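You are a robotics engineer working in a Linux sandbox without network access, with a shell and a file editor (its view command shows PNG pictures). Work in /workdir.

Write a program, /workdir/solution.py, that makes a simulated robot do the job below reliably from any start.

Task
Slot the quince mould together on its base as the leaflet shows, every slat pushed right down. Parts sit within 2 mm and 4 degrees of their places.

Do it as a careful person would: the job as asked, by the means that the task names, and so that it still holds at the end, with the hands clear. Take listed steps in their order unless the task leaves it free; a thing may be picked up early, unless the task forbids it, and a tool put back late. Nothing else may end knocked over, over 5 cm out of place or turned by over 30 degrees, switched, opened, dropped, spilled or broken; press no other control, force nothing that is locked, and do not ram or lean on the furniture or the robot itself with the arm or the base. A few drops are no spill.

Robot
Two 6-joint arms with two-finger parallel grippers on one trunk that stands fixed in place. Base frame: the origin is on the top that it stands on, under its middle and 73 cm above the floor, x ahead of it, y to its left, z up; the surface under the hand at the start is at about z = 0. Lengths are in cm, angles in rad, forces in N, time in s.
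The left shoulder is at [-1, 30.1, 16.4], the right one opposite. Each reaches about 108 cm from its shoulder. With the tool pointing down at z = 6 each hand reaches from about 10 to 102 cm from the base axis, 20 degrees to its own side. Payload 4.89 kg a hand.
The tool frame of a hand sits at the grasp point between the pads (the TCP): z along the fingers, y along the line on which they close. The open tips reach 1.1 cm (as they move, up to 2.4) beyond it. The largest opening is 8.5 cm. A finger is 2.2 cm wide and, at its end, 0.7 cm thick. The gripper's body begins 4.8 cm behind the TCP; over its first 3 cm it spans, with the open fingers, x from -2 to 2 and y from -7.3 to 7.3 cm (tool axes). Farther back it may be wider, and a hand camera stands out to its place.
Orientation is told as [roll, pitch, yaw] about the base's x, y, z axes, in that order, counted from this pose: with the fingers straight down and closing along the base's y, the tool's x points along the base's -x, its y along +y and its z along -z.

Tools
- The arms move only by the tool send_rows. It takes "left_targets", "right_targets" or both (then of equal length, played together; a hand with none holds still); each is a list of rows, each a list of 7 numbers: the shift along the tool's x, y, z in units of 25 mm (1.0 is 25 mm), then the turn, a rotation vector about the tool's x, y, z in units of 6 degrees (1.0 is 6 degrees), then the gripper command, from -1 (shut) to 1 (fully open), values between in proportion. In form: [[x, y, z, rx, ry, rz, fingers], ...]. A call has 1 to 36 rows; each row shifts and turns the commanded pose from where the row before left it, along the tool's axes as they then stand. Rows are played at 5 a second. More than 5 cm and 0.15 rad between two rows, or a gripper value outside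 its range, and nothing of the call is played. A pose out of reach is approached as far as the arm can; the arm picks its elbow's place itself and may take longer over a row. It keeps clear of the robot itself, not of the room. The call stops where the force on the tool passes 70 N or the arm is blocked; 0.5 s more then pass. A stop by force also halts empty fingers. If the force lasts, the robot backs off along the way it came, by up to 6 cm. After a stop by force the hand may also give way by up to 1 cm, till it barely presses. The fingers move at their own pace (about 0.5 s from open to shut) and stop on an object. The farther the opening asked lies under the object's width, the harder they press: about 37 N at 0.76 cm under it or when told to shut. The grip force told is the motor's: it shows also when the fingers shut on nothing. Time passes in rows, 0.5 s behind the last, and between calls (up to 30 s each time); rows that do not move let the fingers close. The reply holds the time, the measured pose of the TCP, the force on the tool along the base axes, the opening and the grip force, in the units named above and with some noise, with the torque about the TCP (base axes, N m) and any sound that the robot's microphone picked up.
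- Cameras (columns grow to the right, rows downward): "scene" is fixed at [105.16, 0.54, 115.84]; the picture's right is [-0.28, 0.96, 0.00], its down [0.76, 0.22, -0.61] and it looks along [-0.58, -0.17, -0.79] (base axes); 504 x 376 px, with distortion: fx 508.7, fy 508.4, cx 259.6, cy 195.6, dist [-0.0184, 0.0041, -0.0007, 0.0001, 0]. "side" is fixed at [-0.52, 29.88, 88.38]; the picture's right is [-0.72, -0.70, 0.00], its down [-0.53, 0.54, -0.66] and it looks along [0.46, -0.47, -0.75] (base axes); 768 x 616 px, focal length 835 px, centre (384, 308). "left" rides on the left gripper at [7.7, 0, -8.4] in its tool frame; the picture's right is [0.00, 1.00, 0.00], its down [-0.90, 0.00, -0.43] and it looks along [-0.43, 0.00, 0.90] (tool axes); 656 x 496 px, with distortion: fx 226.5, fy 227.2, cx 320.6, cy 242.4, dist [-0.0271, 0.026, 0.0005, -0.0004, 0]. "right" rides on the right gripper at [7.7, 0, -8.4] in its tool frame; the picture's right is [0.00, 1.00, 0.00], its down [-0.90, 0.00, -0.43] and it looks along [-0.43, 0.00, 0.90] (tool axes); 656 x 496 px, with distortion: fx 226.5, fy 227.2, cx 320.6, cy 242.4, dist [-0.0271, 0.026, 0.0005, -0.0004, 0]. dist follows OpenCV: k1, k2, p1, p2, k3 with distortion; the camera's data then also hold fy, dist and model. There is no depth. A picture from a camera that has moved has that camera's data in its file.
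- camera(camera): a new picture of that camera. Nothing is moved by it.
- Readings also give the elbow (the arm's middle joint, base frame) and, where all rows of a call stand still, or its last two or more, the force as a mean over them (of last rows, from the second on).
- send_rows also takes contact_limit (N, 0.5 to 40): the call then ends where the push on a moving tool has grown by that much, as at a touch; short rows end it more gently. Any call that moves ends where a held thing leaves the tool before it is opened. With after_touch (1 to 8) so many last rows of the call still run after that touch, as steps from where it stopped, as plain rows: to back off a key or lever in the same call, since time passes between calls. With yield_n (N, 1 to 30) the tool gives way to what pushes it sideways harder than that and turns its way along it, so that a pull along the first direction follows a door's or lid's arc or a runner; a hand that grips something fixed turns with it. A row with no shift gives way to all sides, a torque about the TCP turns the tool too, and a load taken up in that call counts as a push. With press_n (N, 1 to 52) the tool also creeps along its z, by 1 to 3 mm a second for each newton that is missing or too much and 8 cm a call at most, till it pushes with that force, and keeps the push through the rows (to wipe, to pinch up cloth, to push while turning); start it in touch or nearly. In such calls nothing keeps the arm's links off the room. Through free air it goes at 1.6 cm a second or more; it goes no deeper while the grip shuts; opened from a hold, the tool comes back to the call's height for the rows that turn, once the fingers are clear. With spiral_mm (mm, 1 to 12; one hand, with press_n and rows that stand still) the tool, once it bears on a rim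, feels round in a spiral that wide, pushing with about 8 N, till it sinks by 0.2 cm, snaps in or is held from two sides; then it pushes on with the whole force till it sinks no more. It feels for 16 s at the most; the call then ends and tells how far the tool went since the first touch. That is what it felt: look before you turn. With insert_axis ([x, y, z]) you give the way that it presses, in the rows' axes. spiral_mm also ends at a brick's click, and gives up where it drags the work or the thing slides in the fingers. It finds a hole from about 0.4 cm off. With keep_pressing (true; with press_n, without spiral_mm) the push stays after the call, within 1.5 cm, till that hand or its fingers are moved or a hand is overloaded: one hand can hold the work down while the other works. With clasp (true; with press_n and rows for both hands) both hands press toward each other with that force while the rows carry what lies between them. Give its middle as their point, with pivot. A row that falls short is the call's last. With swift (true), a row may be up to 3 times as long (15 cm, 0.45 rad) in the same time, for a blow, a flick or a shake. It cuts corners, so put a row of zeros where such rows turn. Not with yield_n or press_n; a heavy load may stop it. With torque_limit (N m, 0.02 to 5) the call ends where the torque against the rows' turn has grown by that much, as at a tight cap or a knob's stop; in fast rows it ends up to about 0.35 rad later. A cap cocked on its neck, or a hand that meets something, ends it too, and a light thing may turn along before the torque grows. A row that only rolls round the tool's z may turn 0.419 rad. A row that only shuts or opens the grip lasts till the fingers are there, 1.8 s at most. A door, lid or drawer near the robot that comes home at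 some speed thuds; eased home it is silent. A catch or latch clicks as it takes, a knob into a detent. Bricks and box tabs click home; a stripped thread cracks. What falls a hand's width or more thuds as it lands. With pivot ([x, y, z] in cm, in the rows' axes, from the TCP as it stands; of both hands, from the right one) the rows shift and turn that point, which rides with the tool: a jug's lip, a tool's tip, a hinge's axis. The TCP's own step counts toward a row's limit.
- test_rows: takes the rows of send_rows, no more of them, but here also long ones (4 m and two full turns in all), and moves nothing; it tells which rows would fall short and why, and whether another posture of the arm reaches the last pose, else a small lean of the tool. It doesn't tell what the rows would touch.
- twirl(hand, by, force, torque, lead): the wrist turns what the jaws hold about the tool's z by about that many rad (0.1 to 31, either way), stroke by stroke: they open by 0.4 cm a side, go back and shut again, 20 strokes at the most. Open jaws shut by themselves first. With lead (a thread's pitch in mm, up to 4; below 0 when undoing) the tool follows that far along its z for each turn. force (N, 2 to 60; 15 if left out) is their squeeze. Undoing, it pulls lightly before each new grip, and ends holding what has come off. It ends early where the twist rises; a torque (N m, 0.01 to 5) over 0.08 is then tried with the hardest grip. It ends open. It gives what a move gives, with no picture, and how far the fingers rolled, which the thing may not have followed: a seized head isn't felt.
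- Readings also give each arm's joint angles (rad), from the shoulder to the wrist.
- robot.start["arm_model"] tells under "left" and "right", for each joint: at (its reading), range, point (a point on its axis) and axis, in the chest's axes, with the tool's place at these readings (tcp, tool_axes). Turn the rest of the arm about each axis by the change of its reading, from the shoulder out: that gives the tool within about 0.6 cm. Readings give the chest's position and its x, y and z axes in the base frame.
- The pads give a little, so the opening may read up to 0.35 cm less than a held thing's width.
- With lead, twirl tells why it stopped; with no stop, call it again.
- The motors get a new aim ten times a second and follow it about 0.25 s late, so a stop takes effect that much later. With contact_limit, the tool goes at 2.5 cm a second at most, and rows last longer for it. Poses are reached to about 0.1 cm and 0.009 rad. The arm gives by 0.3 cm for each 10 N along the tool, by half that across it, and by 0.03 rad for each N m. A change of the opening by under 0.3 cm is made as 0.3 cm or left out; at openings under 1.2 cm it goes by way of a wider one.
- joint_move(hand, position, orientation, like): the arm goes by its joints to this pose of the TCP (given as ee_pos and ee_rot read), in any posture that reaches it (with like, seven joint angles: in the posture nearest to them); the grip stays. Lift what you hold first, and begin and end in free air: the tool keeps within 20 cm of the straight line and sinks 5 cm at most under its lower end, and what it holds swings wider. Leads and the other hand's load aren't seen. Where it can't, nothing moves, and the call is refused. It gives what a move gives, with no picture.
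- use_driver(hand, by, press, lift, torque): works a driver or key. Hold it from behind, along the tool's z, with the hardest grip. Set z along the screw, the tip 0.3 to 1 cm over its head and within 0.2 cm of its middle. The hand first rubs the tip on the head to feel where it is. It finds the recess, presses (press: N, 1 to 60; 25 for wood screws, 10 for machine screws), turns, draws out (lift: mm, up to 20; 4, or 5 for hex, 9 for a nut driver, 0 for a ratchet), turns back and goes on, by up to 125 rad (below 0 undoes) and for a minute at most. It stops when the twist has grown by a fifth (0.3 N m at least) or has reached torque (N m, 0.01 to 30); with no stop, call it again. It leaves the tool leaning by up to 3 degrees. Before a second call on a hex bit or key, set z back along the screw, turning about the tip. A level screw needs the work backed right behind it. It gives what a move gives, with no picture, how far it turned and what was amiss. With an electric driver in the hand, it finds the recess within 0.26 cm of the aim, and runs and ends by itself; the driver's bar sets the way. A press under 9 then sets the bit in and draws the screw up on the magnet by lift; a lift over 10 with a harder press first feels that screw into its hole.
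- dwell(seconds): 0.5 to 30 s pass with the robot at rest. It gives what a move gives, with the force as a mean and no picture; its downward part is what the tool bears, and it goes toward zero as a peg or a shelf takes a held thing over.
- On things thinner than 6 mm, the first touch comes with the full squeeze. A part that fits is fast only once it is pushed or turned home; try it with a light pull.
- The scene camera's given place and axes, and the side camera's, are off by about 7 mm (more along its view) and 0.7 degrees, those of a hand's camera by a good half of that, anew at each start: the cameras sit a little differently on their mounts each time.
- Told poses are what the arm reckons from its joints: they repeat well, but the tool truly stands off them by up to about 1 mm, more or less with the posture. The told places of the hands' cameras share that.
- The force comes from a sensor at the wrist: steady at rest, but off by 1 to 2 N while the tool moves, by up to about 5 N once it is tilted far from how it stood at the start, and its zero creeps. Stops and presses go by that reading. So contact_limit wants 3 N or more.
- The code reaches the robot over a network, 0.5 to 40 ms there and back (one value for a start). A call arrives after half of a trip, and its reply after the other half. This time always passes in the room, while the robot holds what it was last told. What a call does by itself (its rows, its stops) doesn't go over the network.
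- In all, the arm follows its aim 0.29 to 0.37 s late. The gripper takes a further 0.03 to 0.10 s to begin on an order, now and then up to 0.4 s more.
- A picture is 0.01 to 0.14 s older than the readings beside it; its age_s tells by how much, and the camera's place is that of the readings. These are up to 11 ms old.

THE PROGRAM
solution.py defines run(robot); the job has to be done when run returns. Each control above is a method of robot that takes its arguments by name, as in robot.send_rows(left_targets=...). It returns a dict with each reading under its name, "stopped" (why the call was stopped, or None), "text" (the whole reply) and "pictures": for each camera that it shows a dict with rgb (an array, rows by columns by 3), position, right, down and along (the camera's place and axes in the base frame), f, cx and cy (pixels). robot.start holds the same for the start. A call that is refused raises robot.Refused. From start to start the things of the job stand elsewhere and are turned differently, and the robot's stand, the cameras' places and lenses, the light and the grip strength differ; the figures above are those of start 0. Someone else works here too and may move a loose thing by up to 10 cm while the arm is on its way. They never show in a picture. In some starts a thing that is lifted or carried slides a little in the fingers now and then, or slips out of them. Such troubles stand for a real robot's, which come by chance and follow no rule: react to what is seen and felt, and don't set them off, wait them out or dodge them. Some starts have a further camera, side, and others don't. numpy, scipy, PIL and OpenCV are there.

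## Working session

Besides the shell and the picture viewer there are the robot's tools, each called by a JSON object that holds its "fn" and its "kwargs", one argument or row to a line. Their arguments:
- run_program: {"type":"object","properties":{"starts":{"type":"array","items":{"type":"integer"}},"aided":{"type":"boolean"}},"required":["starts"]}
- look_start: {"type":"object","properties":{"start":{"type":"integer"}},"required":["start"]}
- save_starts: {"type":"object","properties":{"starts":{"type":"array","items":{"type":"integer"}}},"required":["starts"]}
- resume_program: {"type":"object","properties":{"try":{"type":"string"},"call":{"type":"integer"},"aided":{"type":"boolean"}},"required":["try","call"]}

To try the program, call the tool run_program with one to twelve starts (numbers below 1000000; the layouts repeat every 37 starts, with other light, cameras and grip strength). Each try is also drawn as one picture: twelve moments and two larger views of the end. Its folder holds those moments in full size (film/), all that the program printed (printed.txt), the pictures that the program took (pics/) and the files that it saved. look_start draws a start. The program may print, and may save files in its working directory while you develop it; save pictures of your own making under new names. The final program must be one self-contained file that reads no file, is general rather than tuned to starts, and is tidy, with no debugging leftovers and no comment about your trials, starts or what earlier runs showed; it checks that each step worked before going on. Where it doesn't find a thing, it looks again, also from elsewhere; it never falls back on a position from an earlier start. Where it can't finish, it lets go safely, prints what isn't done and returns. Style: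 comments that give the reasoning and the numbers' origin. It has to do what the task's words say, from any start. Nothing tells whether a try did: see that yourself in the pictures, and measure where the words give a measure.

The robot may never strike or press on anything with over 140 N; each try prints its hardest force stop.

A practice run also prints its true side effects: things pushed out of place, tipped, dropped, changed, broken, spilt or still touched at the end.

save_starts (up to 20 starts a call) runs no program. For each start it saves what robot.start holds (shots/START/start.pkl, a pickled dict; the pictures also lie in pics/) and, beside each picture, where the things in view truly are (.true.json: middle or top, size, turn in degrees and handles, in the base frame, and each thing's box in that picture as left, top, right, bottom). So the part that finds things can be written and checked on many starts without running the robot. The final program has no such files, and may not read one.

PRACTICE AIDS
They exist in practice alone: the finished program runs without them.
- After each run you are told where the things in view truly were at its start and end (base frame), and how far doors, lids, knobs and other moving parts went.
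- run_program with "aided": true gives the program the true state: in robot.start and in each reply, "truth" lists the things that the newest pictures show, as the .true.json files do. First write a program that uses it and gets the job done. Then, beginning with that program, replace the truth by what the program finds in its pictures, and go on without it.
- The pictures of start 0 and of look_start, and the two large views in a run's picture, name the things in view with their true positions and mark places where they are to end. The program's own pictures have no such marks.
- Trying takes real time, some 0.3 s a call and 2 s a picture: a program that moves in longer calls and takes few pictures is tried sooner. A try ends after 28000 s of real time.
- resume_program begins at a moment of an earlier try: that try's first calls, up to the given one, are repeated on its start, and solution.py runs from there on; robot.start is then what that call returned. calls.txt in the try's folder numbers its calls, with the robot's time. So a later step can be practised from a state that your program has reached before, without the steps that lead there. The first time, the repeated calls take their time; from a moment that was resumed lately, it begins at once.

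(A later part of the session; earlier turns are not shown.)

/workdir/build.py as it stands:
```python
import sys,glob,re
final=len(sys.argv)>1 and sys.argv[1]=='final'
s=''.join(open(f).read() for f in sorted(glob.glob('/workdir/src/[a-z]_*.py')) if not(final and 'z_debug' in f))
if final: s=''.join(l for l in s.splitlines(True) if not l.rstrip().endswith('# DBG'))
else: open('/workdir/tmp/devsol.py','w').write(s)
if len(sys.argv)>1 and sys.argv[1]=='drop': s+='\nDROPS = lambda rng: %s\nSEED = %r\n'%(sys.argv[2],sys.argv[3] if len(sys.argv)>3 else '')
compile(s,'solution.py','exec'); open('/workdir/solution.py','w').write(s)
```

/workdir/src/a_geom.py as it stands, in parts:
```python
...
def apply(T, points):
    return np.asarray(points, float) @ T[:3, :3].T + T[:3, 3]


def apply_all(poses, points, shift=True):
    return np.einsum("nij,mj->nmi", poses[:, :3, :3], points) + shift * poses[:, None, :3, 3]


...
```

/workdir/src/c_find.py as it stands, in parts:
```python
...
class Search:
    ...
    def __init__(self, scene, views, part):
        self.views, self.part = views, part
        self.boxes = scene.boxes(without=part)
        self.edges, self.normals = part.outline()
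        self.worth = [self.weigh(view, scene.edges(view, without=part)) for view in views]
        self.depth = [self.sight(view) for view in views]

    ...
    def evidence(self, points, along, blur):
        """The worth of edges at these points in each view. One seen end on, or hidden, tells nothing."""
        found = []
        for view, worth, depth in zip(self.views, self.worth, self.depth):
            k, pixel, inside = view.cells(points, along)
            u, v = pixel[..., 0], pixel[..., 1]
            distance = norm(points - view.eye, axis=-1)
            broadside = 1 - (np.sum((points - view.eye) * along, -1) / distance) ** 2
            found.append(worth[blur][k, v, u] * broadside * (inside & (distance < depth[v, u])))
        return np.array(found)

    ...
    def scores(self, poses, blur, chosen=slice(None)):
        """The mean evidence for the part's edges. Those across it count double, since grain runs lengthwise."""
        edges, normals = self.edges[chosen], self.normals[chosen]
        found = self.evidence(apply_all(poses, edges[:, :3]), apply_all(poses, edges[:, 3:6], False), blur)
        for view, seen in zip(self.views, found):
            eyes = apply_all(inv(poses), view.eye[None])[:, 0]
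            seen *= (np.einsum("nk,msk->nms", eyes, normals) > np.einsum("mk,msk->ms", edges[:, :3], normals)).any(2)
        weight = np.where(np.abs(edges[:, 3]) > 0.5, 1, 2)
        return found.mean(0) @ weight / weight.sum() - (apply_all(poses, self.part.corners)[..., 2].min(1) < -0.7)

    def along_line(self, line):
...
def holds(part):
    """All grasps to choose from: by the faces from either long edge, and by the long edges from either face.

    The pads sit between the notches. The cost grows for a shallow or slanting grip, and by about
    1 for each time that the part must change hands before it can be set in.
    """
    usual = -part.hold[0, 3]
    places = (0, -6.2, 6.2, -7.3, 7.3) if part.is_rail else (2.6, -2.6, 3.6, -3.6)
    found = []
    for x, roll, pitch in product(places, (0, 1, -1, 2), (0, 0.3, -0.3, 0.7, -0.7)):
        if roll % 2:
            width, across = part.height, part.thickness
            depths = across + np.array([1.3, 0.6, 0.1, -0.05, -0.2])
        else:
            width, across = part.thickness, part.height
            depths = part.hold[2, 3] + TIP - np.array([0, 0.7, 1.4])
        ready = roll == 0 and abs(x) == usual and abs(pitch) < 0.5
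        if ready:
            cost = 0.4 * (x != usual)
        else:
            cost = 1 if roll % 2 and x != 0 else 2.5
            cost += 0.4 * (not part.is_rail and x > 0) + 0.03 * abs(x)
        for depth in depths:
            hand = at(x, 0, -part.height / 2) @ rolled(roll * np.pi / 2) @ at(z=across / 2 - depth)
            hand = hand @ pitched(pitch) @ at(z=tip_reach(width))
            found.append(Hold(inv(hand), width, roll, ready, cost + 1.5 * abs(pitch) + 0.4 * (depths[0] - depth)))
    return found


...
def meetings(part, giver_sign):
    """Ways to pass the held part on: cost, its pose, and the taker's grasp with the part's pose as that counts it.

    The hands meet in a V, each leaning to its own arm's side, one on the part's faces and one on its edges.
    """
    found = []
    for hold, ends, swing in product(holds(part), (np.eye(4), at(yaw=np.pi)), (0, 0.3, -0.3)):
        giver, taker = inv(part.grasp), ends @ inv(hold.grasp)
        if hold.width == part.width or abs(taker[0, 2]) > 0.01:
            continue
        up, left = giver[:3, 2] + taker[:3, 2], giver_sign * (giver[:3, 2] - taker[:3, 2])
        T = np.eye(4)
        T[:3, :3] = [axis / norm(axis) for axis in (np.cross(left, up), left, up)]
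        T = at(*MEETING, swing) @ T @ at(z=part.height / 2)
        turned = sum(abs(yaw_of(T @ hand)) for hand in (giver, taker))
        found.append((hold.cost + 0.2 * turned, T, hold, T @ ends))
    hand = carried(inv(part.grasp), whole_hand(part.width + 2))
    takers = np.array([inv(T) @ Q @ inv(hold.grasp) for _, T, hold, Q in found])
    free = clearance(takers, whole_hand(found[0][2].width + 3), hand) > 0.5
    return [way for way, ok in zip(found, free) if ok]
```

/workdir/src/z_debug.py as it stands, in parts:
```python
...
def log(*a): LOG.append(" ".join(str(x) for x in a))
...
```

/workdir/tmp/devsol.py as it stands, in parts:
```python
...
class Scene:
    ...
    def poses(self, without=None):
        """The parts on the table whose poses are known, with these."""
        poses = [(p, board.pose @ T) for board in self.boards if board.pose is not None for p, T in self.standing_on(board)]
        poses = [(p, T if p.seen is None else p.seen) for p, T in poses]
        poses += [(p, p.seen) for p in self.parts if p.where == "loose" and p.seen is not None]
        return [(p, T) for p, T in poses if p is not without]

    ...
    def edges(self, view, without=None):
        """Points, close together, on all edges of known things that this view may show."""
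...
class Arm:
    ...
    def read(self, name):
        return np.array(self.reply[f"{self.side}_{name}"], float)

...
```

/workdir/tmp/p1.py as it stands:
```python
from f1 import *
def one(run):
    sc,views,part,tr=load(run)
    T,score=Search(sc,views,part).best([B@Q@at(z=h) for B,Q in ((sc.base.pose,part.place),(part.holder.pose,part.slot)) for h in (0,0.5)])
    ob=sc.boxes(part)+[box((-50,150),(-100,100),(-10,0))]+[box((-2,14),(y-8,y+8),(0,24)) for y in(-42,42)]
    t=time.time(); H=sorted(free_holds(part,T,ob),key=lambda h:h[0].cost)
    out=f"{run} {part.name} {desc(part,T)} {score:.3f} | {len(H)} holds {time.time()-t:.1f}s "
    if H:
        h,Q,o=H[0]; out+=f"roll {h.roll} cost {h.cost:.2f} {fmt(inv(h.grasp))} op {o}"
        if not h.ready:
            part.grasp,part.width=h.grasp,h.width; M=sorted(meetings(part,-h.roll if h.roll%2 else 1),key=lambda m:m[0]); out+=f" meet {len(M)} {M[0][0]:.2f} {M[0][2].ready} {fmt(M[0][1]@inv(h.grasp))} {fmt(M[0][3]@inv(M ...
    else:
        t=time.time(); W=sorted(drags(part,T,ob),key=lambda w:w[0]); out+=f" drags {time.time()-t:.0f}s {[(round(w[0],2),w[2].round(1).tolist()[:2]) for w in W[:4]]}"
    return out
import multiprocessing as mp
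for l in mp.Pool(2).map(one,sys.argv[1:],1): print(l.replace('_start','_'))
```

```bash
cd /workdir && sed -i 's/; out+=f" meet {len(M)} {M\[0\]\[0\]:.2f}/; out+=" NO MEETING" if not M else f" meet {len(M)} {M[0][0]:.2f}/' tmp/p1.py && OMP_NUM_THREADS=1 python3 tmp/p1.py $(cd runs; ls -d 012_* 013_*)
```

```text
012_18 middle rail [ 27.83 -11.84   4.76] yaw 85 tilt 1 0.035 | 134 holds 0.3s roll 0 cost 0.00 (0.00 0.00 -0.67 | 0.0 0.0 0.0) op 2.4
012_19 first side rail [42.7  -2.49  3.06] yaw 56 tilt 89 0.196 | 34 holds 0.3s roll 1 cost 1.50 (-7.30 -0.96 -2.60 | 90.0 0.0 0.0) op 7.0 meet 108 0.00 True (20.70 -0.68 25.68 | 45.0 0.0 0.0) (28.00 1.37 26.37 | -45.0 0.0 0.0)
012_20 middle rail [32.62 -9.49  4.65] yaw -76 tilt 2 0.020 | 128 holds 0.3s roll 0 cost 0.00 (0.00 0.00 -0.67 | 0.0 0.0 0.0) op 2.4
012_21 first end slat [ 32.41 -28.5    3.04] yaw -3 tilt 7 0.109 | 86 holds 0.2s roll 0 cost 0.02 (2.60 0.00 -0.46 | 0.0 0.0 0.0) op 2.8
012_22 middle rail [27.52 18.61  2.71] yaw -0 tilt 61 0.096 | 0 holds 0.3s  drags 3s [(np.float64(2.91), [-7.0, 0.0]), (np.float64(3.07), [-7.0, 0.0]), (np.float64(3.26), [-9.5, 0.0]), (np.float64(3.41), [-9.5, 0.0])]
012_23 first thin slat [ 32.08 -15.62   7.06] yaw 4 tilt 1 0.114 | 102 holds 0.2s roll 0 cost 0.00 (2.60 0.00 -0.47 | 0.0 0.0 0.0) op 2.4
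012_24 second side rail [32.8  21.24  3.44] yaw 0 tilt 2 0.069 | 134 holds 0.2s roll 0 cost 0.00 (0.00 0.00 -0.66 | 0.0 0.0 0.0) op 2.8
012_25 first end slat [30.71 -6.61  7.07] yaw 15 tilt 4 0.109 | 32 holds 0.3s roll 0 cost 0.29 (2.60 0.00 0.24 | 0.0 0.0 0.0) op 2.8
012_26 middle rail [32.66 16.49  3.33] yaw -0 tilt 2 0.053 | 118 holds 0.2s roll 0 cost 0.00 (0.00 0.00 -0.67 | 0.0 0.0 0.0) op 2.4
012_30 first end slat [ 33.91 -30.02   3.04] yaw -13 tilt 1 0.077 | 82 holds 0.3s roll 0 cost 0.00 (2.60 0.00 -0.46 | 0.0 0.0 0.0) op 2.8
012_32 first thin slat [ 26.02 -13.01   6.49] yaw -50 tilt 39 0.090 | 36 holds 0.2s roll 0 cost 0.65 (2.60 0.00 -0.47 | 0.0 0.0 0.0) op 2.4
012_36 middle rail [33.31 15.4   0.87] yaw 1 tilt 109 0.041 | 0 holds 0.3s  drags 3s []
013_0 middle rail [31.96  4.93  4.55] yaw -22 tilt 90 0.167 | 59 holds 0.3s roll -1 cost 1.70 (6.20 1.66 -2.60 | -90.0 0.0 0.0) op 7.0 meet 108 0.00 True (34.20 1.17 26.17 | -45.0 0.0 0.0) (28.00 -1.37 26.37 | 45.0 0.0 0.0)
013_1 second side rail [33.98 14.81  4.35] yaw -20 tilt 1 0.094 | 112 holds 0.2s roll 0 cost 0.00 (0.00 0.00 -0.66 | 0.0 0.0 0.0) op 2.8
013_10 first thin slat [22.85 -8.76  6.71] yaw -1 tilt 35 0.102 | 52 holds 0.2s roll 0 cost 0.53 (2.60 0.00 -0.47 | 0.0 0.0 0.0) op 2.4
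013_11 middle rail [33.88 -0.64  2.87] yaw -56 tilt 90 0.160 | 16 holds 0.3s roll 1 cost 1.73 (-6.20 -1.81 -2.60 | 90.0 0.0 0.0) op 7.0 meet 108 0.00 True (21.80 -1.28 26.28 | 45.0 0.0 0.0) (28.00 1.37 26.37 | -45.0 0.0 0.0)
013_2 second thin slat [ 34.47 -15.5    4.81] yaw 1 tilt 11 0.089 | 51 holds 0.2s roll 0 cost 0.06 (2.60 0.00 -0.47 | 0.0 0.0 0.0) op 2.4
013_3 second end slat [ 37.15 -12.01   7.59] yaw -12 tilt 91 0.191 | 64 holds 0.3s roll -1 cost 1.11 (-3.60 0.38 -2.25 | -90.0 0.0 0.0) op 6.3 meet 72 0.00 True (24.40 0.27 25.27 | -45.0 0.0 0.0) (30.60 -1.27 26.27 | 45.0 0.0 0.0)
013_4 first end slat [ 34.5  -31.87   2.35] yaw -3 tilt 90 0.177 | 16 holds 0.3s roll -1 cost 1.62 (-2.60 1.73 -2.25 | -90.0 0.0 0.0) op 6.3 meet 72 0.00 True (25.40 1.22 26.22 | -45.0 0.0 0.0) (30.60 -1.27 26.27 | 45.0 0.0 0.0)
013_5 first end slat [ 34.56 -25.47   2.27] yaw -3 tilt 62 0.139 | 0 holds 0.3s  drags 1s [(np.float64(3.51), [-5.0, 0.3]), (np.float64(3.51), [-9.5, 0.5]), (np.float64(4.21), [-7.0, 0.4]), (np.float64(6.53), [-2.5, 0.1])]
013_6 second thin slat [ 31.98 -40.62   2.  ] yaw -2 tilt 90 0.099 | 0 holds 0.3s  drags 3s [(np.float64(2.06), [0.1, 2.5]), (np.float64(2.21), [0.1, 2.5]), (np.float64(2.43), [0.1, 5.0]), (np.float64(2.53), [-7.0, 0.2])]
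013_7 second thin slat [34.37 -9.94  7.34] yaw -3 tilt 90 0.135 | 76 holds 0.3s roll 1 cost 1.11 (-3.60 -0.58 -2.25 | 90.0 0.0 0.0) op 6.3 meet 72 0.00 True (24.40 -0.41 25.41 | 45.0 0.0 0.0) (30.60 1.26 26.26 | -45.0 0.0 0.0)
013_8 first thin slat [ 27.19 -21.24   4.36] yaw -40 tilt 90 0.138 | 48 holds 0.2s roll -1 cost 1.64 (-1.96 0.48 -2.25 | -90.0 0.0 -17.2) op 6.3 NO MEETING
013_9 second side rail [36.26 10.84  2.72] yaw 20 tilt 80 0.205 | 6 holds 0.3s roll -1 cost 1.83 (6.20 1.76 -2.60 | -90.0 0.0 0.0) op 7.0 meet 108 0.00 True (34.20 1.24 26.24 | -45.0 0.0 0.0) (28.00 -1.37 26.37 | 45.0 0.0 0.0)
```

```bash
cd /workdir && python3 - <<'E'
s=open('/workdir/src/c_find.py').read()
s=s.replace('''        found = self.evidence(apply_all(poses, edges[:, :3]), apply_all(poses, edges[:, 3:6], False), blur)
''','''        points = apply_all(poses, edges[:, :3])
        found = self.evidence(points, apply_all(poses, edges[:, 3:6], False), blur)
''')
s=s.replace('''        return found.mean(0) @ weight / weight.sum() - (apply_all(poses, self.part.corners)[..., 2].min(1) < -0.7)
''','''        # No part lies below the table's or a board's top, but for an upright one in a groove.
        ground = np.max([board.top * (np.abs(apply(inv(board.pose), points)[..., :2]) < np.subtract(board.half, 0.3)).all(2)
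                         for board in self.boards], 0)
        sunk = (ground - points[..., 2]).max(1) - np.where(np.abs(poses[:, 2, 2]) > 0.9, 1.2, 0.4)
        return found.mean(0) @ weight / weight.sum() - 0.1 * np.maximum(sunk, 0)
''')
s=s.replace("self.views, self.part = views, part","self.views, self.part, self.boards = views, part, scene.boards")
s=s.replace('''        found = []
        for _ in range(6):
            k = rough.argmax()
            rough[max(k - 2, 0):k + 3] = -2''','''        found = []
        for _ in range(round(2 * length)):
            k = rough.argmax()
            rough[max(k - 1, 0):k + 2] = -2''')
s=s.replace('''        if ready:
            cost = 0.4''','''        if x * pitch < 0 and not ready:
            continue  # It would lean into the other hand's way.
        if ready:
            cost = 0.4''')
s=s.replace("if hold.width == part.width or abs(taker[0, 2]) > 0.01:","if hold.width == part.width or abs(taker[0, 2]) > 0.5:")
open('/workdir/src/c_find.py','w').write(s)
E
python3 build.py && OMP_NUM_THREADS=1 python3 tmp/f1.py $(cd runs; ls -d 012_* 013_*) | sed 's/_start/_/' | cut -d'[' -f1-3 | cut -c1-135;  python3 tmp/p1.py 013_start8
```

```text
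ok  012_18 5v [ 27.83 -11.84   4.76] yaw 85 tilt 1 score 0.035 next 0.028 hits 6 ([27.8, -11.8, 4.9], 85.0, 2) 17s 
ok  012_19 5v [42.71 -2.49  3.06] yaw 56 tilt 89 score 0.196 next -0.044 hits 20 ([42.7, -2.5, 3.1], 55.0, 90) 20s 
BAD 012_20 5v [32.62 -9.49  4.65] yaw -76 tilt 2 score 0.020 next 0.015 hits 2 ([32.6, -9.2, 4.9], -77.0, 2) 18s 
BAD 012_21 5v [ 32.41 -28.5    3.04] yaw -3 tilt 7 score 0.109 next 0.107 hits 12 ([32.5, -28.1, 3.1], -3.0, 0) 11s 
ok  012_22 5v [27.53 18.5   2.76] yaw 0 tilt 68 score 0.084 next 0.030 hits 19 ([27.6, 18.5, 2.8], 0.0, 69) 18s 
ok  012_23 5v [ 32.09 -15.63   7.05] yaw 4 tilt 1 score 0.113 next 0.087 hits 10 ([32.1, -15.5, 7.1], 4.0, 0) 11s 
ok  012_24 5v [32.8  21.24  3.44] yaw 0 tilt 2 score 0.069 next 0.056 hits 10 ([32.8, 21.2, 3.4], 0.0, 0) 19s 
ok  012_25 5v [30.71 -6.61  7.07] yaw 15 tilt 4 score 0.109 next 0.087 hits 9 ([30.7, -6.6, 7.1], 15.0, 0) 11s 
ok  012_26 5v [32.67 16.5   3.37] yaw -0 tilt 2 score 0.054 next 0.034 hits 4 ([32.7, 16.5, 3.4], 0.0, 0) 19s 
ok  012_30 5v [ 33.91 -30.02   3.04] yaw -13 tilt 1 score 0.077 next 0.067 hits 11 ([34.0, -29.9, 3.1], -13.0, 0) 11s 
ok  012_32 5v [ 26.01 -13.01   6.49] yaw -50 tilt 39 score 0.091 next 0.046 hits 9 ([26.1, -12.9, 6.7], -50.0, 39) 11s 
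ok  012_36 5v [32.03 14.17  2.78] yaw -0 tilt 70 score 0.083 next 0.035 hits 4 ([32.0, 14.2, 2.8], 0.0, 69) 21s 
ok  013_0 6v [31.96  4.92  4.55] yaw -22 tilt 90 score 0.168 next 0.061 hits 17 ([31.9, 4.9, 4.6], -21.0, 90) 22s 
ok  013_1 6v [33.98 14.82  4.35] yaw -20 tilt 1 score 0.094 next 0.077 hits 9 ([33.9, 14.8, 4.4], -20.0, 0) 21s 
ok  013_10 6v [22.85 -8.76  6.71] yaw -1 tilt 35 score 0.102 next 0.068 hits 13 ([22.9, -8.7, 6.7], -1.0, 35) 13s 
ok  013_11 6v [33.88 -0.64  2.87] yaw -56 tilt 90 score 0.160 next 0.052 hits 18 ([33.9, -0.6, 2.9], -56.0, 90) 22s 
ok  013_2 6v [ 34.47 -15.5    4.81] yaw 1 tilt 11 score 0.089 next 0.072 hits 9 ([34.5, -15.6, 4.9], 1.0, 11) 13s 
ok  013_3 6v [ 37.16 -12.01   7.6 ] yaw -12 tilt 91 score 0.191 next 0.078 hits 16 ([37.1, -11.9, 7.6], -12.0, 90) 12s 
ok  013_4 6v [ 34.5  -31.87   2.35] yaw -3 tilt 90 score 0.177 next 0.071 hits 15 ([34.6, -31.8, 2.3], -2.0, 90) 12s 
ok  013_5 6v [ 34.56 -25.48   2.26] yaw -3 tilt 62 score 0.139 next 0.066 hits 15 ([34.4, -25.5, 2.3], -3.0, 61) 12s 
ok  013_6 6v [ 31.98 -40.63   2.  ] yaw -2 tilt 90 score 0.101 next 0.043 hits 10 ([32.0, -40.7, 2.1], -1.0, 90) 13s 
ok  013_7 6v [34.37 -9.94  7.34] yaw -3 tilt 90 score 0.137 next 0.043 hits 12 ([34.5, -10.0, 7.4], -3.0, 90) 12s 
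ok  013_8 6v [ 27.19 -21.24   4.36] yaw -40 tilt 90 score 0.138 next 0.035 hits 8 ([27.2, -21.1, 4.4], -40.0, 90) 12s 
ok  013_9 6v [36.26 10.84  2.72] yaw 20 tilt 80 score 0.205 next 0.084 hits 18 ([36.3, 10.9, 2.7], 20.0, 80) 19s 
013_8 first thin slat [ 27.19 -21.24   4.36] yaw -40 tilt 90 0.138 | 12 holds 0.2s roll 1 cost 2.05 (-2.60 -1.78 -2.25 | 90.0 0.0 0.0) op 6.3 meet 144 0.00 True (25.40 -1.26 26.26 | 45.0 0.0 0.0) (30.60 1.26 26.26 | -45.0 0.0 0.0)
```

```bash
cd /workdir
cat > res.py <<'E'
"""python3 res.py RUN [grep]: the story of each try of a run"""
import sys,glob,re,ast
pat=sys.argv[2] if len(sys.argv)>2 else 'DELIB|SETBACK|FOUND|PICK|DRAG|MEET|STOP|missed|pressing|dragged|both'
for d in sorted(glob.glob(f'/workdir/runs/{sys.argv[1]}*'),key=lambda d:int(d.split('start')[-1])):
    try: L=open(d+'/log.txt').read().split('\n')
    except Exception: print(d,'no log'); continue
    print('==',d.split('/')[-1],open(d+'/printed.txt').read().strip()[-300:])
    for l in L:
        if re.search(pat,l) and not l.startswith('T '): print('  ',l[:170])
E
python3 build.py drop "[rng.randrange(7)]" b
```

```text
(no output)
```

{"fn": "run_program", "kwargs": {
  "starts": [0,11,6,5],
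  "aided": true
}}

```text
start 0: the program ran to its end; ended at 1987 s after 1004 calls; force stops 0; side effects: none; picture: runs/014_start0/film.png
truly, at the start (base frame, cm): mould base middle [35.1, -8.9, 1.3], turned -87.0 degrees; side rail middle [32.6, 21.2, 3.4], turned 0.0 degrees; middle rail middle [32.6, 16.4, 3.4], turned 0.0 degrees; side rail middle [32.6, 11.6, 3.4], turned 0.0 degrees; end slat middle [34.3, -29.6, 3.1], turned 0.0 degrees; thin slat middle [34.4, -34.4, 3.1], turned 0.0 degrees; thin slat middle [34.4, -39.2, 3.1], turned 0.0 degrees; end slat middle [34.4, -44.0, 3.1], turned 0.0 degrees; mould leaflet middle [55.5, -10.0, 13.3], turned -90.0 degrees; rail holder middle [32.6, 16.4, 0.9], turned -90.0 degrees; slat holder middle [34.4, -36.8, 0.9], turned -90.0 degrees
truly, at the end (base frame, cm): mould base middle [35.1, -8.9, 1.3], turned -87.0 degrees; side rail middle [40.7, -8.6, 4.5], turned -87.0 degrees; middle rail middle [35.1, -8.9, 4.5], turned -87.0 degrees; side rail middle [29.5, -9.1, 4.5], turned -87.0 degrees; end slat middle [34.7, 0.4, 4.9], turned 3.0 degrees; thin slat middle [34.9, -5.8, 4.9], turned 3.0 degrees; thin slat middle [35.3, -12.0, 4.9], turned 3.0 degrees; end slat middle [35.6, -18.2, 4.9], turned 3.0 degrees; slat holder middle [34.4, -36.8, 0.9], turned -90.0 degrees

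start 11: the program ran to its end; ended at 398 s after 267 calls; force stops 0; side effects: none; picture: runs/014_start11/film.png
truly, at the start (base frame, cm): mould base middle [31.3, -8.4, 1.3], turned 103.0 degrees; side rail middle [32.6, 21.2, 3.4], turned 0.0 degrees; middle rail middle [32.6, 16.4, 3.4], turned 0.0 degrees; side rail middle [32.6, 11.6, 3.4], turned 0.0 degrees; end slat middle [32.2, -29.6, 3.1], turned -15.0 degrees; thin slat middle [31.0, -34.3, 3.1], turned -15.0 degrees; thin slat middle [29.8, -38.9, 3.1], turned -15.0 degrees; end slat middle [28.6, -43.6, 3.1], turned -15.0 degrees; mould leaflet middle [55.8, -15.4, 13.3], turned -90.0 degrees; slat holder middle [30.4, -36.6, 0.9], turned -105.0 degrees; rail holder middle [32.6, 16.4, 0.9], turned -90.0 degrees
truly, at the end (base frame, cm): mould base middle [31.3, -8.3, 1.3], turned 103.0 degrees; side rail middle [36.7, -7.1, 4.5], turned -77.0 degrees; middle rail middle [31.3, -8.4, 4.5], turned -77.0 degrees; side rail middle [25.8, -9.6, 4.5], turned -77.0 degrees; end slat middle [29.2, 0.8, 4.9], turned 13.0 degrees; thin slat middle [30.6, -5.3, 4.9], turned 13.0 degrees; thin slat middle [32.0, -11.4, 4.9], turned 12.0 degrees; end slat middle [33.4, -17.4, 4.9], turned 13.0 degrees; slat holder middle [30.5, -36.5, 0.9], turned -105.0 degrees; mould leaflet middle [55.8, -15.4, 13.3], turned -90.0 degrees

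start 6: the program ran to its end; ended at 554 s after 374 calls; force stops 0; side effects: none; picture: runs/014_start6/film.png
truly, at the start (base frame, cm): mould base middle [27.8, -9.1, 1.3], turned -124.0 degrees; side rail middle [32.6, 21.2, 3.4], turned 0.0 degrees; middle rail middle [32.6, 16.4, 3.4], turned 0.0 degrees; side rail middle [32.6, 11.6, 3.4], turned 0.0 degrees; end slat middle [32.7, -29.1, 3.1], turned -1.0 degrees; thin slat middle [32.6, -33.9, 3.1], turned -1.0 degrees; thin slat middle [32.5, -38.7, 3.1], turned -1.0 degrees; end slat middle [32.4, -43.5, 3.1], turned -1.0 degrees; mould leaflet middle [55.5, -20.7, 13.3], turned -89.0 degrees; slat holder middle [32.6, -36.3, 0.9], turned -91.0 degrees; rail holder middle [32.6, 16.4, 0.9], turned -90.0 degrees
truly, at the end (base frame, cm): mould base middle [27.8, -9.1, 1.3], turned -124.0 degrees; side rail middle [23.1, -6.0, 4.5], turned 56.0 degrees; middle rail middle [27.8, -9.1, 4.5], turned 56.0 degrees; side rail middle [32.4, -12.3, 4.5], turned 56.0 degrees; end slat middle [22.5, -16.8, 4.9], turned -34.0 degrees; thin slat middle [26.0, -11.7, 4.9], turned -35.0 degrees; thin slat middle [29.5, -6.5, 4.9], turned -34.0 degrees; end slat middle [33.0, -1.5, 4.9], turned -34.0 degrees; mould leaflet middle [55.5, -20.7, 13.3], turned -89.0 degrees; slat holder middle [32.6, -36.4, 0.9], turned -91.0 degrees

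start 5: the program ran to its end; ended at 407 s after 282 calls; force stops 0; side effects: none; picture: runs/014_start5/film.png
truly, at the start (base frame, cm): mould base middle [34.2, -10.3, 1.3], turned -104.0 degrees; side rail middle [37.6, 21.2, 3.4], turned 0.0 degrees; middle rail middle [37.6, 16.4, 3.4], turned 0.0 degrees; side rail middle [37.6, 11.6, 3.4], turned 0.0 degrees; end slat middle [38.7, -30.2, 3.1], turned -2.0 degrees; thin slat middle [38.5, -35.0, 3.1], turned -2.0 degrees; thin slat middle [38.3, -39.8, 3.1], turned -2.0 degrees; end slat middle [38.1, -44.6, 3.1], turned -2.0 degrees; mould leaflet middle [60.5, -10.0, 13.3], turned -90.0 degrees; rail holder middle [37.6, 16.4, 0.9], turned -90.0 degrees; slat holder middle [38.4, -37.4, 0.9], turned -92.0 degrees
truly, at the end (base frame, cm): mould base middle [34.2, -10.4, 1.3], turned -104.0 degrees; side rail middle [28.8, -8.9, 4.5], turned 76.0 degrees; middle rail middle [34.2, -10.4, 4.5], turned 76.0 degrees; side rail middle [39.6, -11.8, 4.5], turned 76.0 degrees; end slat middle [31.8, -19.4, 4.9], turned -14.0 degrees; thin slat middle [33.4, -13.3, 4.9], turned -14.0 degrees; thin slat middle [34.9, -7.3, 4.9], turned -14.0 degrees; end slat middle [36.5, -1.4, 4.9], turned -15.0 degrees; slat holder middle [38.5, -37.3, 0.9], turned -92.0 degrees
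```

```bash
cd /workdir && python3 res.py 014 | head -120
```

```text
== 014_start0 
   DELIBERATE DROP at row 7 of 16
   STOP 66.8 deliberate
   SETBACK Setback('the middle rail slipped out of the fingers')
   FOUND middle rail [15, 16, 17, 18, 19, 20] (33.97 6.53 1.41 | 58.7 0.1 1.2) 0.099
   DRAG left (33.97 6.68 4.06 | 0.0 0.0 1.2) [-2.499 -0.054  0.   ]
     pressing [-0.1  0.6 -0.3] (33.95 6.66 4.02 | -0.0 -0.1 1.4)
     dragged [0.2 0.2 0.2] (31.45 6.61 4.02 | -0.0 -0.1 1.4)
   FOUND middle rail [21, 22, 23, 24, 25, 26] (33.98 6.58 0.85 | -75.1 0.1 -177.8) 0.117
   DRAG left (33.98 6.65 3.54 | 0.0 0.0 2.2) [-2.498 -0.097  0.   ]
     pressing [-0.1  0.1  0.1] (33.99 6.67 3.06 | 0.0 0.0 1.9)
     dragged [0.3 0.  0.5] (31.49 6.58 3.06 | 0.0 0.0 1.9)
   FOUND middle rail [27, 28, 29, 30, 31, 32] (32.41 13.95 3.03 | 94.2 0.1 0.3) 0.009
   FOUND middle rail [33, 34, 35, 36, 37, 38] (32.84 6.72 0.24 | -90.2 0.0 -178.4) 0.103
   FOUND middle rail [39, 40, 41, 42, 43, 44] (32.88 6.72 0.18 | -89.6 -0.2 -178.5) 0.115
   DRAG left (32.88 6.72 2.88 | 0.0 0.0 1.5) [-6.998 -0.184  0.   ]
     pressing [-0.4  0.5  1.1] (32.94 6.73 3.04 | 0.1 -0.1 1.5)
     dragged [-0.1  0.5  0.1] (25.95 6.54 3.04 | 0.1 -0.1 1.5)
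   FOUND middle rail [45, 46, 47, 48, 49, 50] (33.96 -7.72 5.06 | -3.2 -1.2 91.8) 0.016
   FOUND middle rail [51, 52, 53, 54, 55, 56] (32.61 6.69 0.26 | -91.6 0.0 -178.4) 0.098
   FOUND middle rail [57, 58, 59, 60, 61, 62] (32.68 6.71 0.21 | -89.6 -0.2 -178.4) 0.123
   DRAG left (32.68 6.71 2.91 | 0.0 0.0 1.6) [-6.997 -0.19   0.   ]
     pressing [-0.2  0.   0.6] (32.70 6.69 3.06 | -0.0 0.1 1.7)
     dragged [0.6 0.5 0.9] (25.70 6.50 3.06 | -0.0 0.1 1.7)
   FOUND middle rail [63, 64, 65, 66, 67, 68] (33.98 -7.93 5.20 | -3.5 -0.5 92.2) 0.014
   FOUND middle rail [69, 70, 71, 72, 73, 74] (32.41 6.73 0.24 | -90.1 -0.0 -178.4) 0.094
   FOUND middle rail [75, 76, 77, 78, 79, 80] (32.45 6.73 0.20 | -90.2 -0.0 -178.4) 0.119
   DRAG left (32.45 6.73 2.90 | 0.0 0.0 1.6) [-6.997 -0.201  0.   ]
     pressing [-0.9  0.   1.4] (32.44 6.75 3.06 | -0.2 0.0 1.7)
     dragged [-0.2  0.3  0.8] (25.44 6.55 3.06 | -0.2 0.0 1.7)
   FOUND middle rail [81, 82, 83, 84, 85, 86] (33.93 -7.59 5.23 | -3.1 -1.0 92.2) 0.009
   FOUND middle rail [87, 88, 89, 90, 91, 92] (32.17 6.72 0.23 | -89.8 0.0 -178.4) 0.096
   FOUND middle rail [93, 94, 95, 96, 97, 98] (32.21 6.74 0.21 | -90.3 -0.1 -178.3) 0.123
   DRAG left (32.21 6.74 2.91 | 0.0 0.0 1.7) [-6.997 -0.209  0.   ]
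     pressing [-0.7  0.   1.1] (32.25 6.74 3.08 | 0.3 -0.1 1.5)
     dragged [0.2 0.  0.5] (25.25 6.54 3.08 | 0.3 -0.1 1.5)
   FOUND middle rail [99, 100, 101, 102, 103, 104] (31.64 6.73 0.17 | -90.2 -0.0 -178.5) 0.118
   DRAG left (31.64 6.73 2.87 | 0.0 0.0 1.5) [-6.998 -0.183  0.   ]
     pressing [0.6 0.  0.7] (31.69 6.78 3.04 | -0.1 0.1 1.2)
     dragged [0.3 0.4 0.8] (24.70 6.60 3.04 | -0.1 0.1 1.2)
   FOUND middle rail [105, 106, 107, 108, 109, 110] (30.59 6.71 0.17 | -91.0 0.1 -178.4) 0.129
   DRAG left (30.59 6.70 2.87 | 0.0 0.0 1.6) [-6.997 -0.193  0.   ]
     pressing [-0.3  0.1  1.5] (30.55 6.70 3.07 | 0.1 0.1 1.6)
     dragged [0.4 0.9 0.4] (23.55 6.51 3.07 | 0.1 0.1 1.6)
   FOUND middle rail [111, 112, 113, 114, 115, 116] (30.53 6.67 0.17 | -90.1 -0.0 -178.5) 0.125
   DRAG left (30.53 6.67 2.87 | 0.0 0.0 1.5) [-4.998 -0.129  0.   ]
     pressing [-0.4  0.5  0.9] (30.55 6.68 3.04 | -0.1 0.0 1.5)
     dragged [-0.4  0.8  0.7] (25.56 6.56 3.04 | -0.1 0.0 1.5)
   FOUND middle rail [117, 118, 119, 120, 121, 122] (30.22 6.70 0.19 | -90.0 0.1 -178.4) 0.125
   DRAG left (30.22 6.70 2.89 | 0.0 0.0 1.6) [-4.998 -0.143  0.   ]
     pressing [0.1 0.5 1.4] (30.24 6.69 3.05 | 0.0 0.0 1.8)
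     dragged [0.2 1.  0.3] (25.24 6.55 3.05 | 0.0 0.0 1.8)
   FOUND middle rail [123, 124, 125, 126, 127, 128] (30.12 6.67 0.18 | -90.6 0.0 -178.4) 0.132
   DRAG left (30.12 6.66 2.88 | 0.0 0.0 1.6) [-4.998 -0.14   0.   ]
     pressing [0.  1.3 1.6] (30.21 6.69 3.05 | 0.1 0.0 1.5)
     dragged [0.1 1.  0.5] (25.21 6.55 3.05 | 0.1 0.0 1.5)
   FOUND middle rail [129, 130, 131, 132, 133, 134] (29.97 6.67 0.16 | -89.9 -0.1 -178.7) 0.13
   DRAG left (29.97 6.67 2.86 | 0.0 0.0 1.3) [-4.999 -0.115  0.   ]
     pressing [-0.4  1.3  1.5] (29.97 6.68 3.04 | 0.1 -0.1 1.1)
     dragged [0.6 1.1 0.6] (24.97 6.57 3.04 | 0.1 -0.1 1.1)
   FOUND middle rail [135, 136, 137, 138, 139, 140] (29.66 6.68 0.16 | -89.8 -0.1 -178.7) 0.123
   DRAG left (29.66 6.68 2.86 | 0.0 0.0 1.3) [-4.999 -0.114  0.   ]
     pressing [0.6 1.4 0.9] (29.67 6.71 3.03 | 0.0 -0.1 1.5)
     dragged [0.5 1.1 0.6] (24.67 6.60 3.03 | 0.0 -0.1 1.5)
   FOUND middle rail [141, 142, 143, 144, 145, 146] (29.29 6.69 0.17 | -89.5 0.1 -178.7) 0.132
   DRAG left (29.29 6.69 2.87 | 0.0 0.0 1.3) [-4.999 -0.113  0.   ]
     pressing [-0.1  1.3  0.8] (29.36 6.66 3.05 | -0.1 0.0 1.3)
     dragged [0.6 1.1 0.7] (24.37 6.55 3.05 | -0.1 0.0 1.3)
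   FOUND middle rail [147, 148, 149, 150, 151, 152] (29.20 6.70 0.18 | -90.2 0.0 -178.5) 0.13
   DRAG left (29.20 6.70 2.88 | 0.0 0.0 1.5) [-4.998 -0.128  0.   ]
     pressing [0.  1.6 1.7] (29.23 6.71 3.03 | 0.0 0.1 1.4)
     dragged [0.5 1.  0.6] (24.23 6.58 3.03 | 0.0 0.1 1.4)
   FOUND middle rail [153, 154, 155, 156, 157, 158] (28.65 6.70 0.17 | -89.9 0.0 -178.5) 0.133
   DRAG left (28.65 6.70 2.87 | 0.0 0.0 1.5) [-2.499 -0.064  0.   ]
     pressing [0.6 1.3 0.9] (28.69 6.74 3.05 | 0.0 -0.2 1.2)
     dragged [1.1 1.3 0.7] (26.19 6.68 3.05 | 0.0 -0.2 1.2)
   FOUND middle rail [159, 160, 161, 162, 163, 164] (28.42 6.66 0.17 | 89.0 0.1 1.1) 0.127
   DRAG left (28.42 6.66 2.87 | 0.0 0.0 1.1) [-2.5  -0.05  0.  ]
     pressing [0.1 1.5 0.9] (28.44 6.67 3.05 | -0.1 0.0 1.3)
     dragged [0.4 0.5 0.8] (25.94 6.62 3.05 | -0.1 0.0 1.3)
   FOUND middle rail [165, 166, 167, 168, 169, 170] (27.72 6.72 0.18 | -89.1 -0.0 -178.6) 0.135
   DRAG left (27.72 6.72 2.88 | 0.0 0.0 1.4) [-2.499 -0.063  0.   ]
     pressing [-0.1  1.   0.9] (27.74 6.74 3.05 | 0.1 0.0 1.2)
     dragged [0.  0.9 1.1] (25.24 6.68 3.05 | 0.1 0.0 1.2)
   FOUND middle rail [171, 172, 173, 174, 175, 176] (27.00 6.69 0.19 | 89.7 -0.1 1.5) 0.138
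   DRAG left (27.00 6.69 2.89 | 0.0 0.0 1.5) [-2.499 -0.063  0.   ]
     pressing [-0.2  1.2  1. ] (27.00 6.71 3.03 | 0.0 0.0 1.6)
     dragged [0.  1.  0.4] (24.50 6.64 3.03 | 0.0 0.0 1.6)
   FOUND middle rail [177, 178, 179, 180, 181, 182] (26.99 6.69 0.17 | -89.4 0.1 -178.6) 0.136
   DRAG left (26.99 6.69 2.87 | 0.0 0.0 1.4) [-2.499 -0.06   0.   ]
     pressing [0.2 0.9 0.7] (27.00 6.71 3.05 | 0.0 -0.2 1.5)
     dragged [0.6 1.1 0.6] (24.50 6.65 3.05 | 0.0 -0.2 1.5)
   FOUND middle rail [183, 184, 185, 186, 187, 188] (26.91 6.69 0.18 | -89.3 0.1 -178.6) 0.141
   DRAG left (26.91 6.69 2.88 | 0.0 0.0 1.4) [-2.499 -0.061  0.   ]
     pressing [-0.1  1.2  0.8] (26.95 6.67 3.03 | 0.0 -0.1 1.6)
     dragged [0.3 1.2 0.7] (24.45 6.61 3.03 | 0.0 -0.1 1.6)
   FOUND middle rail [189, 190, 191, 192, 193, 194] (26.64 6.67 0.19 | 89.8 -0.1 1.4) 0.143
   DRAG left (26.64 6.67 2.89 | 0.0 0.0 1.4) [-2.499 -0.061  0.   ]
     pressing [0.2 0.8 0.7] (26.65 6.66 3.06 | 0.0 0.1 1.1)
     dragged [0.6 1.  0.4] (24.15 6.60 3.06 | 0.0 0.1 1.1)
   FOUND middle rail [195, 196, 197, 198, 199, 200] (26.38 6.67 0.18 | 88.9 0.0 1.2) 0.143
   DRAG left (26.38 6.67 2.88 | 0.0 0.0 1.2) [-2.499 -0.054  0.   ]
     pressing [0.3 1.1 0.9] (26.42 6.71 3.06 | 0.1 0.0 1.1)
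     dragged [0.  1.5 0.9] (23.92 6.66 3.06 | 0.1 0.0 1.1)
   FOUND middle rail [201, 202, 203, 204, 205, 206] (25.97 6.71 0.20 | -89.8 0.1 -178.7) 0.145
   PICK left roll -1 (-7.30 1.96 -2.60 | -90.0 0.0 0.0) at (18.67 6.56 2.15 | -0.2 -0.1 1.3) 7.0 1.79
   MEET left (20.70 1.39 26.39 | -45.0 0.0 0.0) taker roll 0 (0.00 0.00 -0.67 | 0.0 0.0 0.0) (28.00 -1.37 26.37 | 45.0 0.0 0.0)
     both [-0.3  0.   0. ] [-1.3  0.2  4. ]
== 014_start5 
   DELIBERATE DROP at row 5 of 9
   STOP 223.4 deliberate
   SETBACK Setback('the first end slat slipped out of the fingers')
   FOUND first end slat [47, 48, 49, 50, 51, 52] (39.29 -26.68 2.74 | 78.6 -0.0 170.5) 0.155
   PICK right roll 1 (2.60 -1.88 -2.25 | 90.0 0.0 0.0) at (41.79 -27.48 4.59 | 11.4 0.0 -9.5) 6.3 2.03
   MEET right (30.60 -1.33 26.33 | 45.0 0.0 0.0) taker roll 0 (-2.60 0.00 -0.46 | 0.0 0.0 0.0) (25.40 1.27 26.27 | -45.0 0.0 0.0)
     both [-1.3 -0.9  2.6] [-1.9  0.1  3.1]
== 014_start6 
   SETBACK Setback('the first thin slat did not enter the notches')
   SETBACK Setback('the first thin slat did not enter the notches')
   DELIBERATE DROP at row 4 of 13
```

```bash
cd /workdir; python3 res.py 014_start6 | head -30;  python3 res.py 014_start11 | head; grep -v '^T' runs/014_start6/log.txt | awk '/did not enter/{c++} c<3' | grep -n -B14 -A3 'did not enter' | cut -c1-150 | head -60
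```

```text
== 014_start6 
   SETBACK Setback('the first thin slat did not enter the notches')
   SETBACK Setback('the first thin slat did not enter the notches')
   DELIBERATE DROP at row 4 of 13
   STOP 291.6 deliberate
   SETBACK Setback('the second thin slat slipped out of the fingers')
   FOUND second thin slat [60, 61, 62, 63, 64, 65] (32.65 -38.60 3.10 | 3.1 -0.1 178.6) 0.069
   FOUND second thin slat [66, 67, 68, 69, 70, 71] (32.70 -38.49 3.02 | 0.3 -0.1 -1.2) 0.062
   PICK right roll 0 (2.60 0.00 -0.47 | 0.0 0.0 0.0) at (35.25 -38.56 4.88 | -3.1 0.1 -1.4) 2.4 -0.18
   SETBACK Setback('the second end slat did not enter the notches')
== 014_start11 
   DELIBERATE DROP at row 11 of 15
   STOP 67.4 deliberate
   SETBACK Setback('the middle rail slipped out of the fingers')
   FOUND middle rail [15, 16, 17, 18, 19, 20] (29.05 -3.12 2.85 | 89.8 0.1 -58.8) 0.147
   PICK left roll -1 (-6.20 1.96 -2.60 | -90.0 0.0 0.0) at (25.84 2.19 4.82 | -0.2 0.1 -58.8) 7.0 1.93
   MEET left (21.80 1.39 26.39 | -45.0 0.0 0.0) taker roll 0 (0.00 0.00 -0.67 | 0.0 0.0 0.0) (28.00 -1.37 26.37 | 45.0 0.0 0.0)
     both [-1.2  0.3 -0.4] [-0.5 -0.4  1.4]
79-  load [1.6 1.8 1.2] 2.4
80-  down 0.07
81- spot 33 base (27.81 -9.11 2.62 | -0.1 0.1 55.7) 1.0 292
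82-SEATED? second side rail [33] [0.077 0.049 0.065] 0.95 220
83- spot 34 slat holder (32.61 -36.13 1.78 | 0.0 -0.1 -1.3) 0.95 537
84- part 35 (-0.00 -0.03 -0.02 | 0.0 -0.2 -0.2) 0.64 64
85- grasp 36 (-2.70 0.04 0.52 | -0.1 0.1 -0.1) 0.83 w 0.6
86- grasp 37 (-2.86 0.04 0.13 | -0.1 -4.7 -0.0) 0.8 w 0.6
87- spot 37 base (27.87 -8.99 2.58 | 0.0 0.1 55.6) 0.99 404
88- err [ 0.246 -0.099  2.7  ] [ 0.001 -0.08   0.005]
89- grasp 38 (-2.87 0.03 0.11 | -0.1 -4.8 -0.1) 0.83 w 0.6
90- spot 38 base (27.85 -9.00 2.57 | 0.0 0.1 55.6) 0.99 406
91- err [-0.005  0.046  0.024] [ 0.004 -0.001  0.004]
92-  down 1.95
93:SETBACK Setback('the first thin slat did not enter the notches')
94- spot 39 base (27.80 -9.13 2.57 | -0.1 -0.1 55.8) 0.94 2547
95-SEATED? middle rail [39, 40, 41, 42, 43, 44] [0.014 0.041 0.049] 0.82 824
96-SEATED? first side rail [39, 40, 41, 42, 43, 44] [0.057 0.038 0.011] 0.82 965
97-SEATED? second side rail [39, 40, 41, 42, 43, 44] [0.027 0.023 0.036] 0.85 1016
98- grasp 45 (-3.00 0.04 -0.32 | -0.2 -10.3 0.1) 0.79 w 0.6
99- spot 45 base (27.88 -8.99 2.59 | 0.0 0.1 55.6) 1.0 423
100- err [ 0.275 -0.113  2.615] [ 0.002 -0.098  0.002]
101- grasp 46 (-3.01 0.04 -0.34 | -0.2 -10.3 0.1) 0.85 w 0.6
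102- spot 46 base (27.85 -8.99 2.58 | 0.1 0.1 55.6) 1.0 441
103- err [0.001 0.043 0.058] [-0.004  0.003 -0.007]
104-  down 1.86
105:SETBACK Setback('the first thin slat did not enter the notches')
106- spot 47 base (27.81 -9.13 2.58 | 0.0 -0.1 55.8) 0.89 2493
107-SEATED? middle rail [47, 48, 49, 50, 51, 52] [0.02 0.03 0.03] 0.83 832
108-SEATED? first side rail [47, 48, 49, 50, 51, 52] [0.022 0.017 0.013] 0.87 985
```

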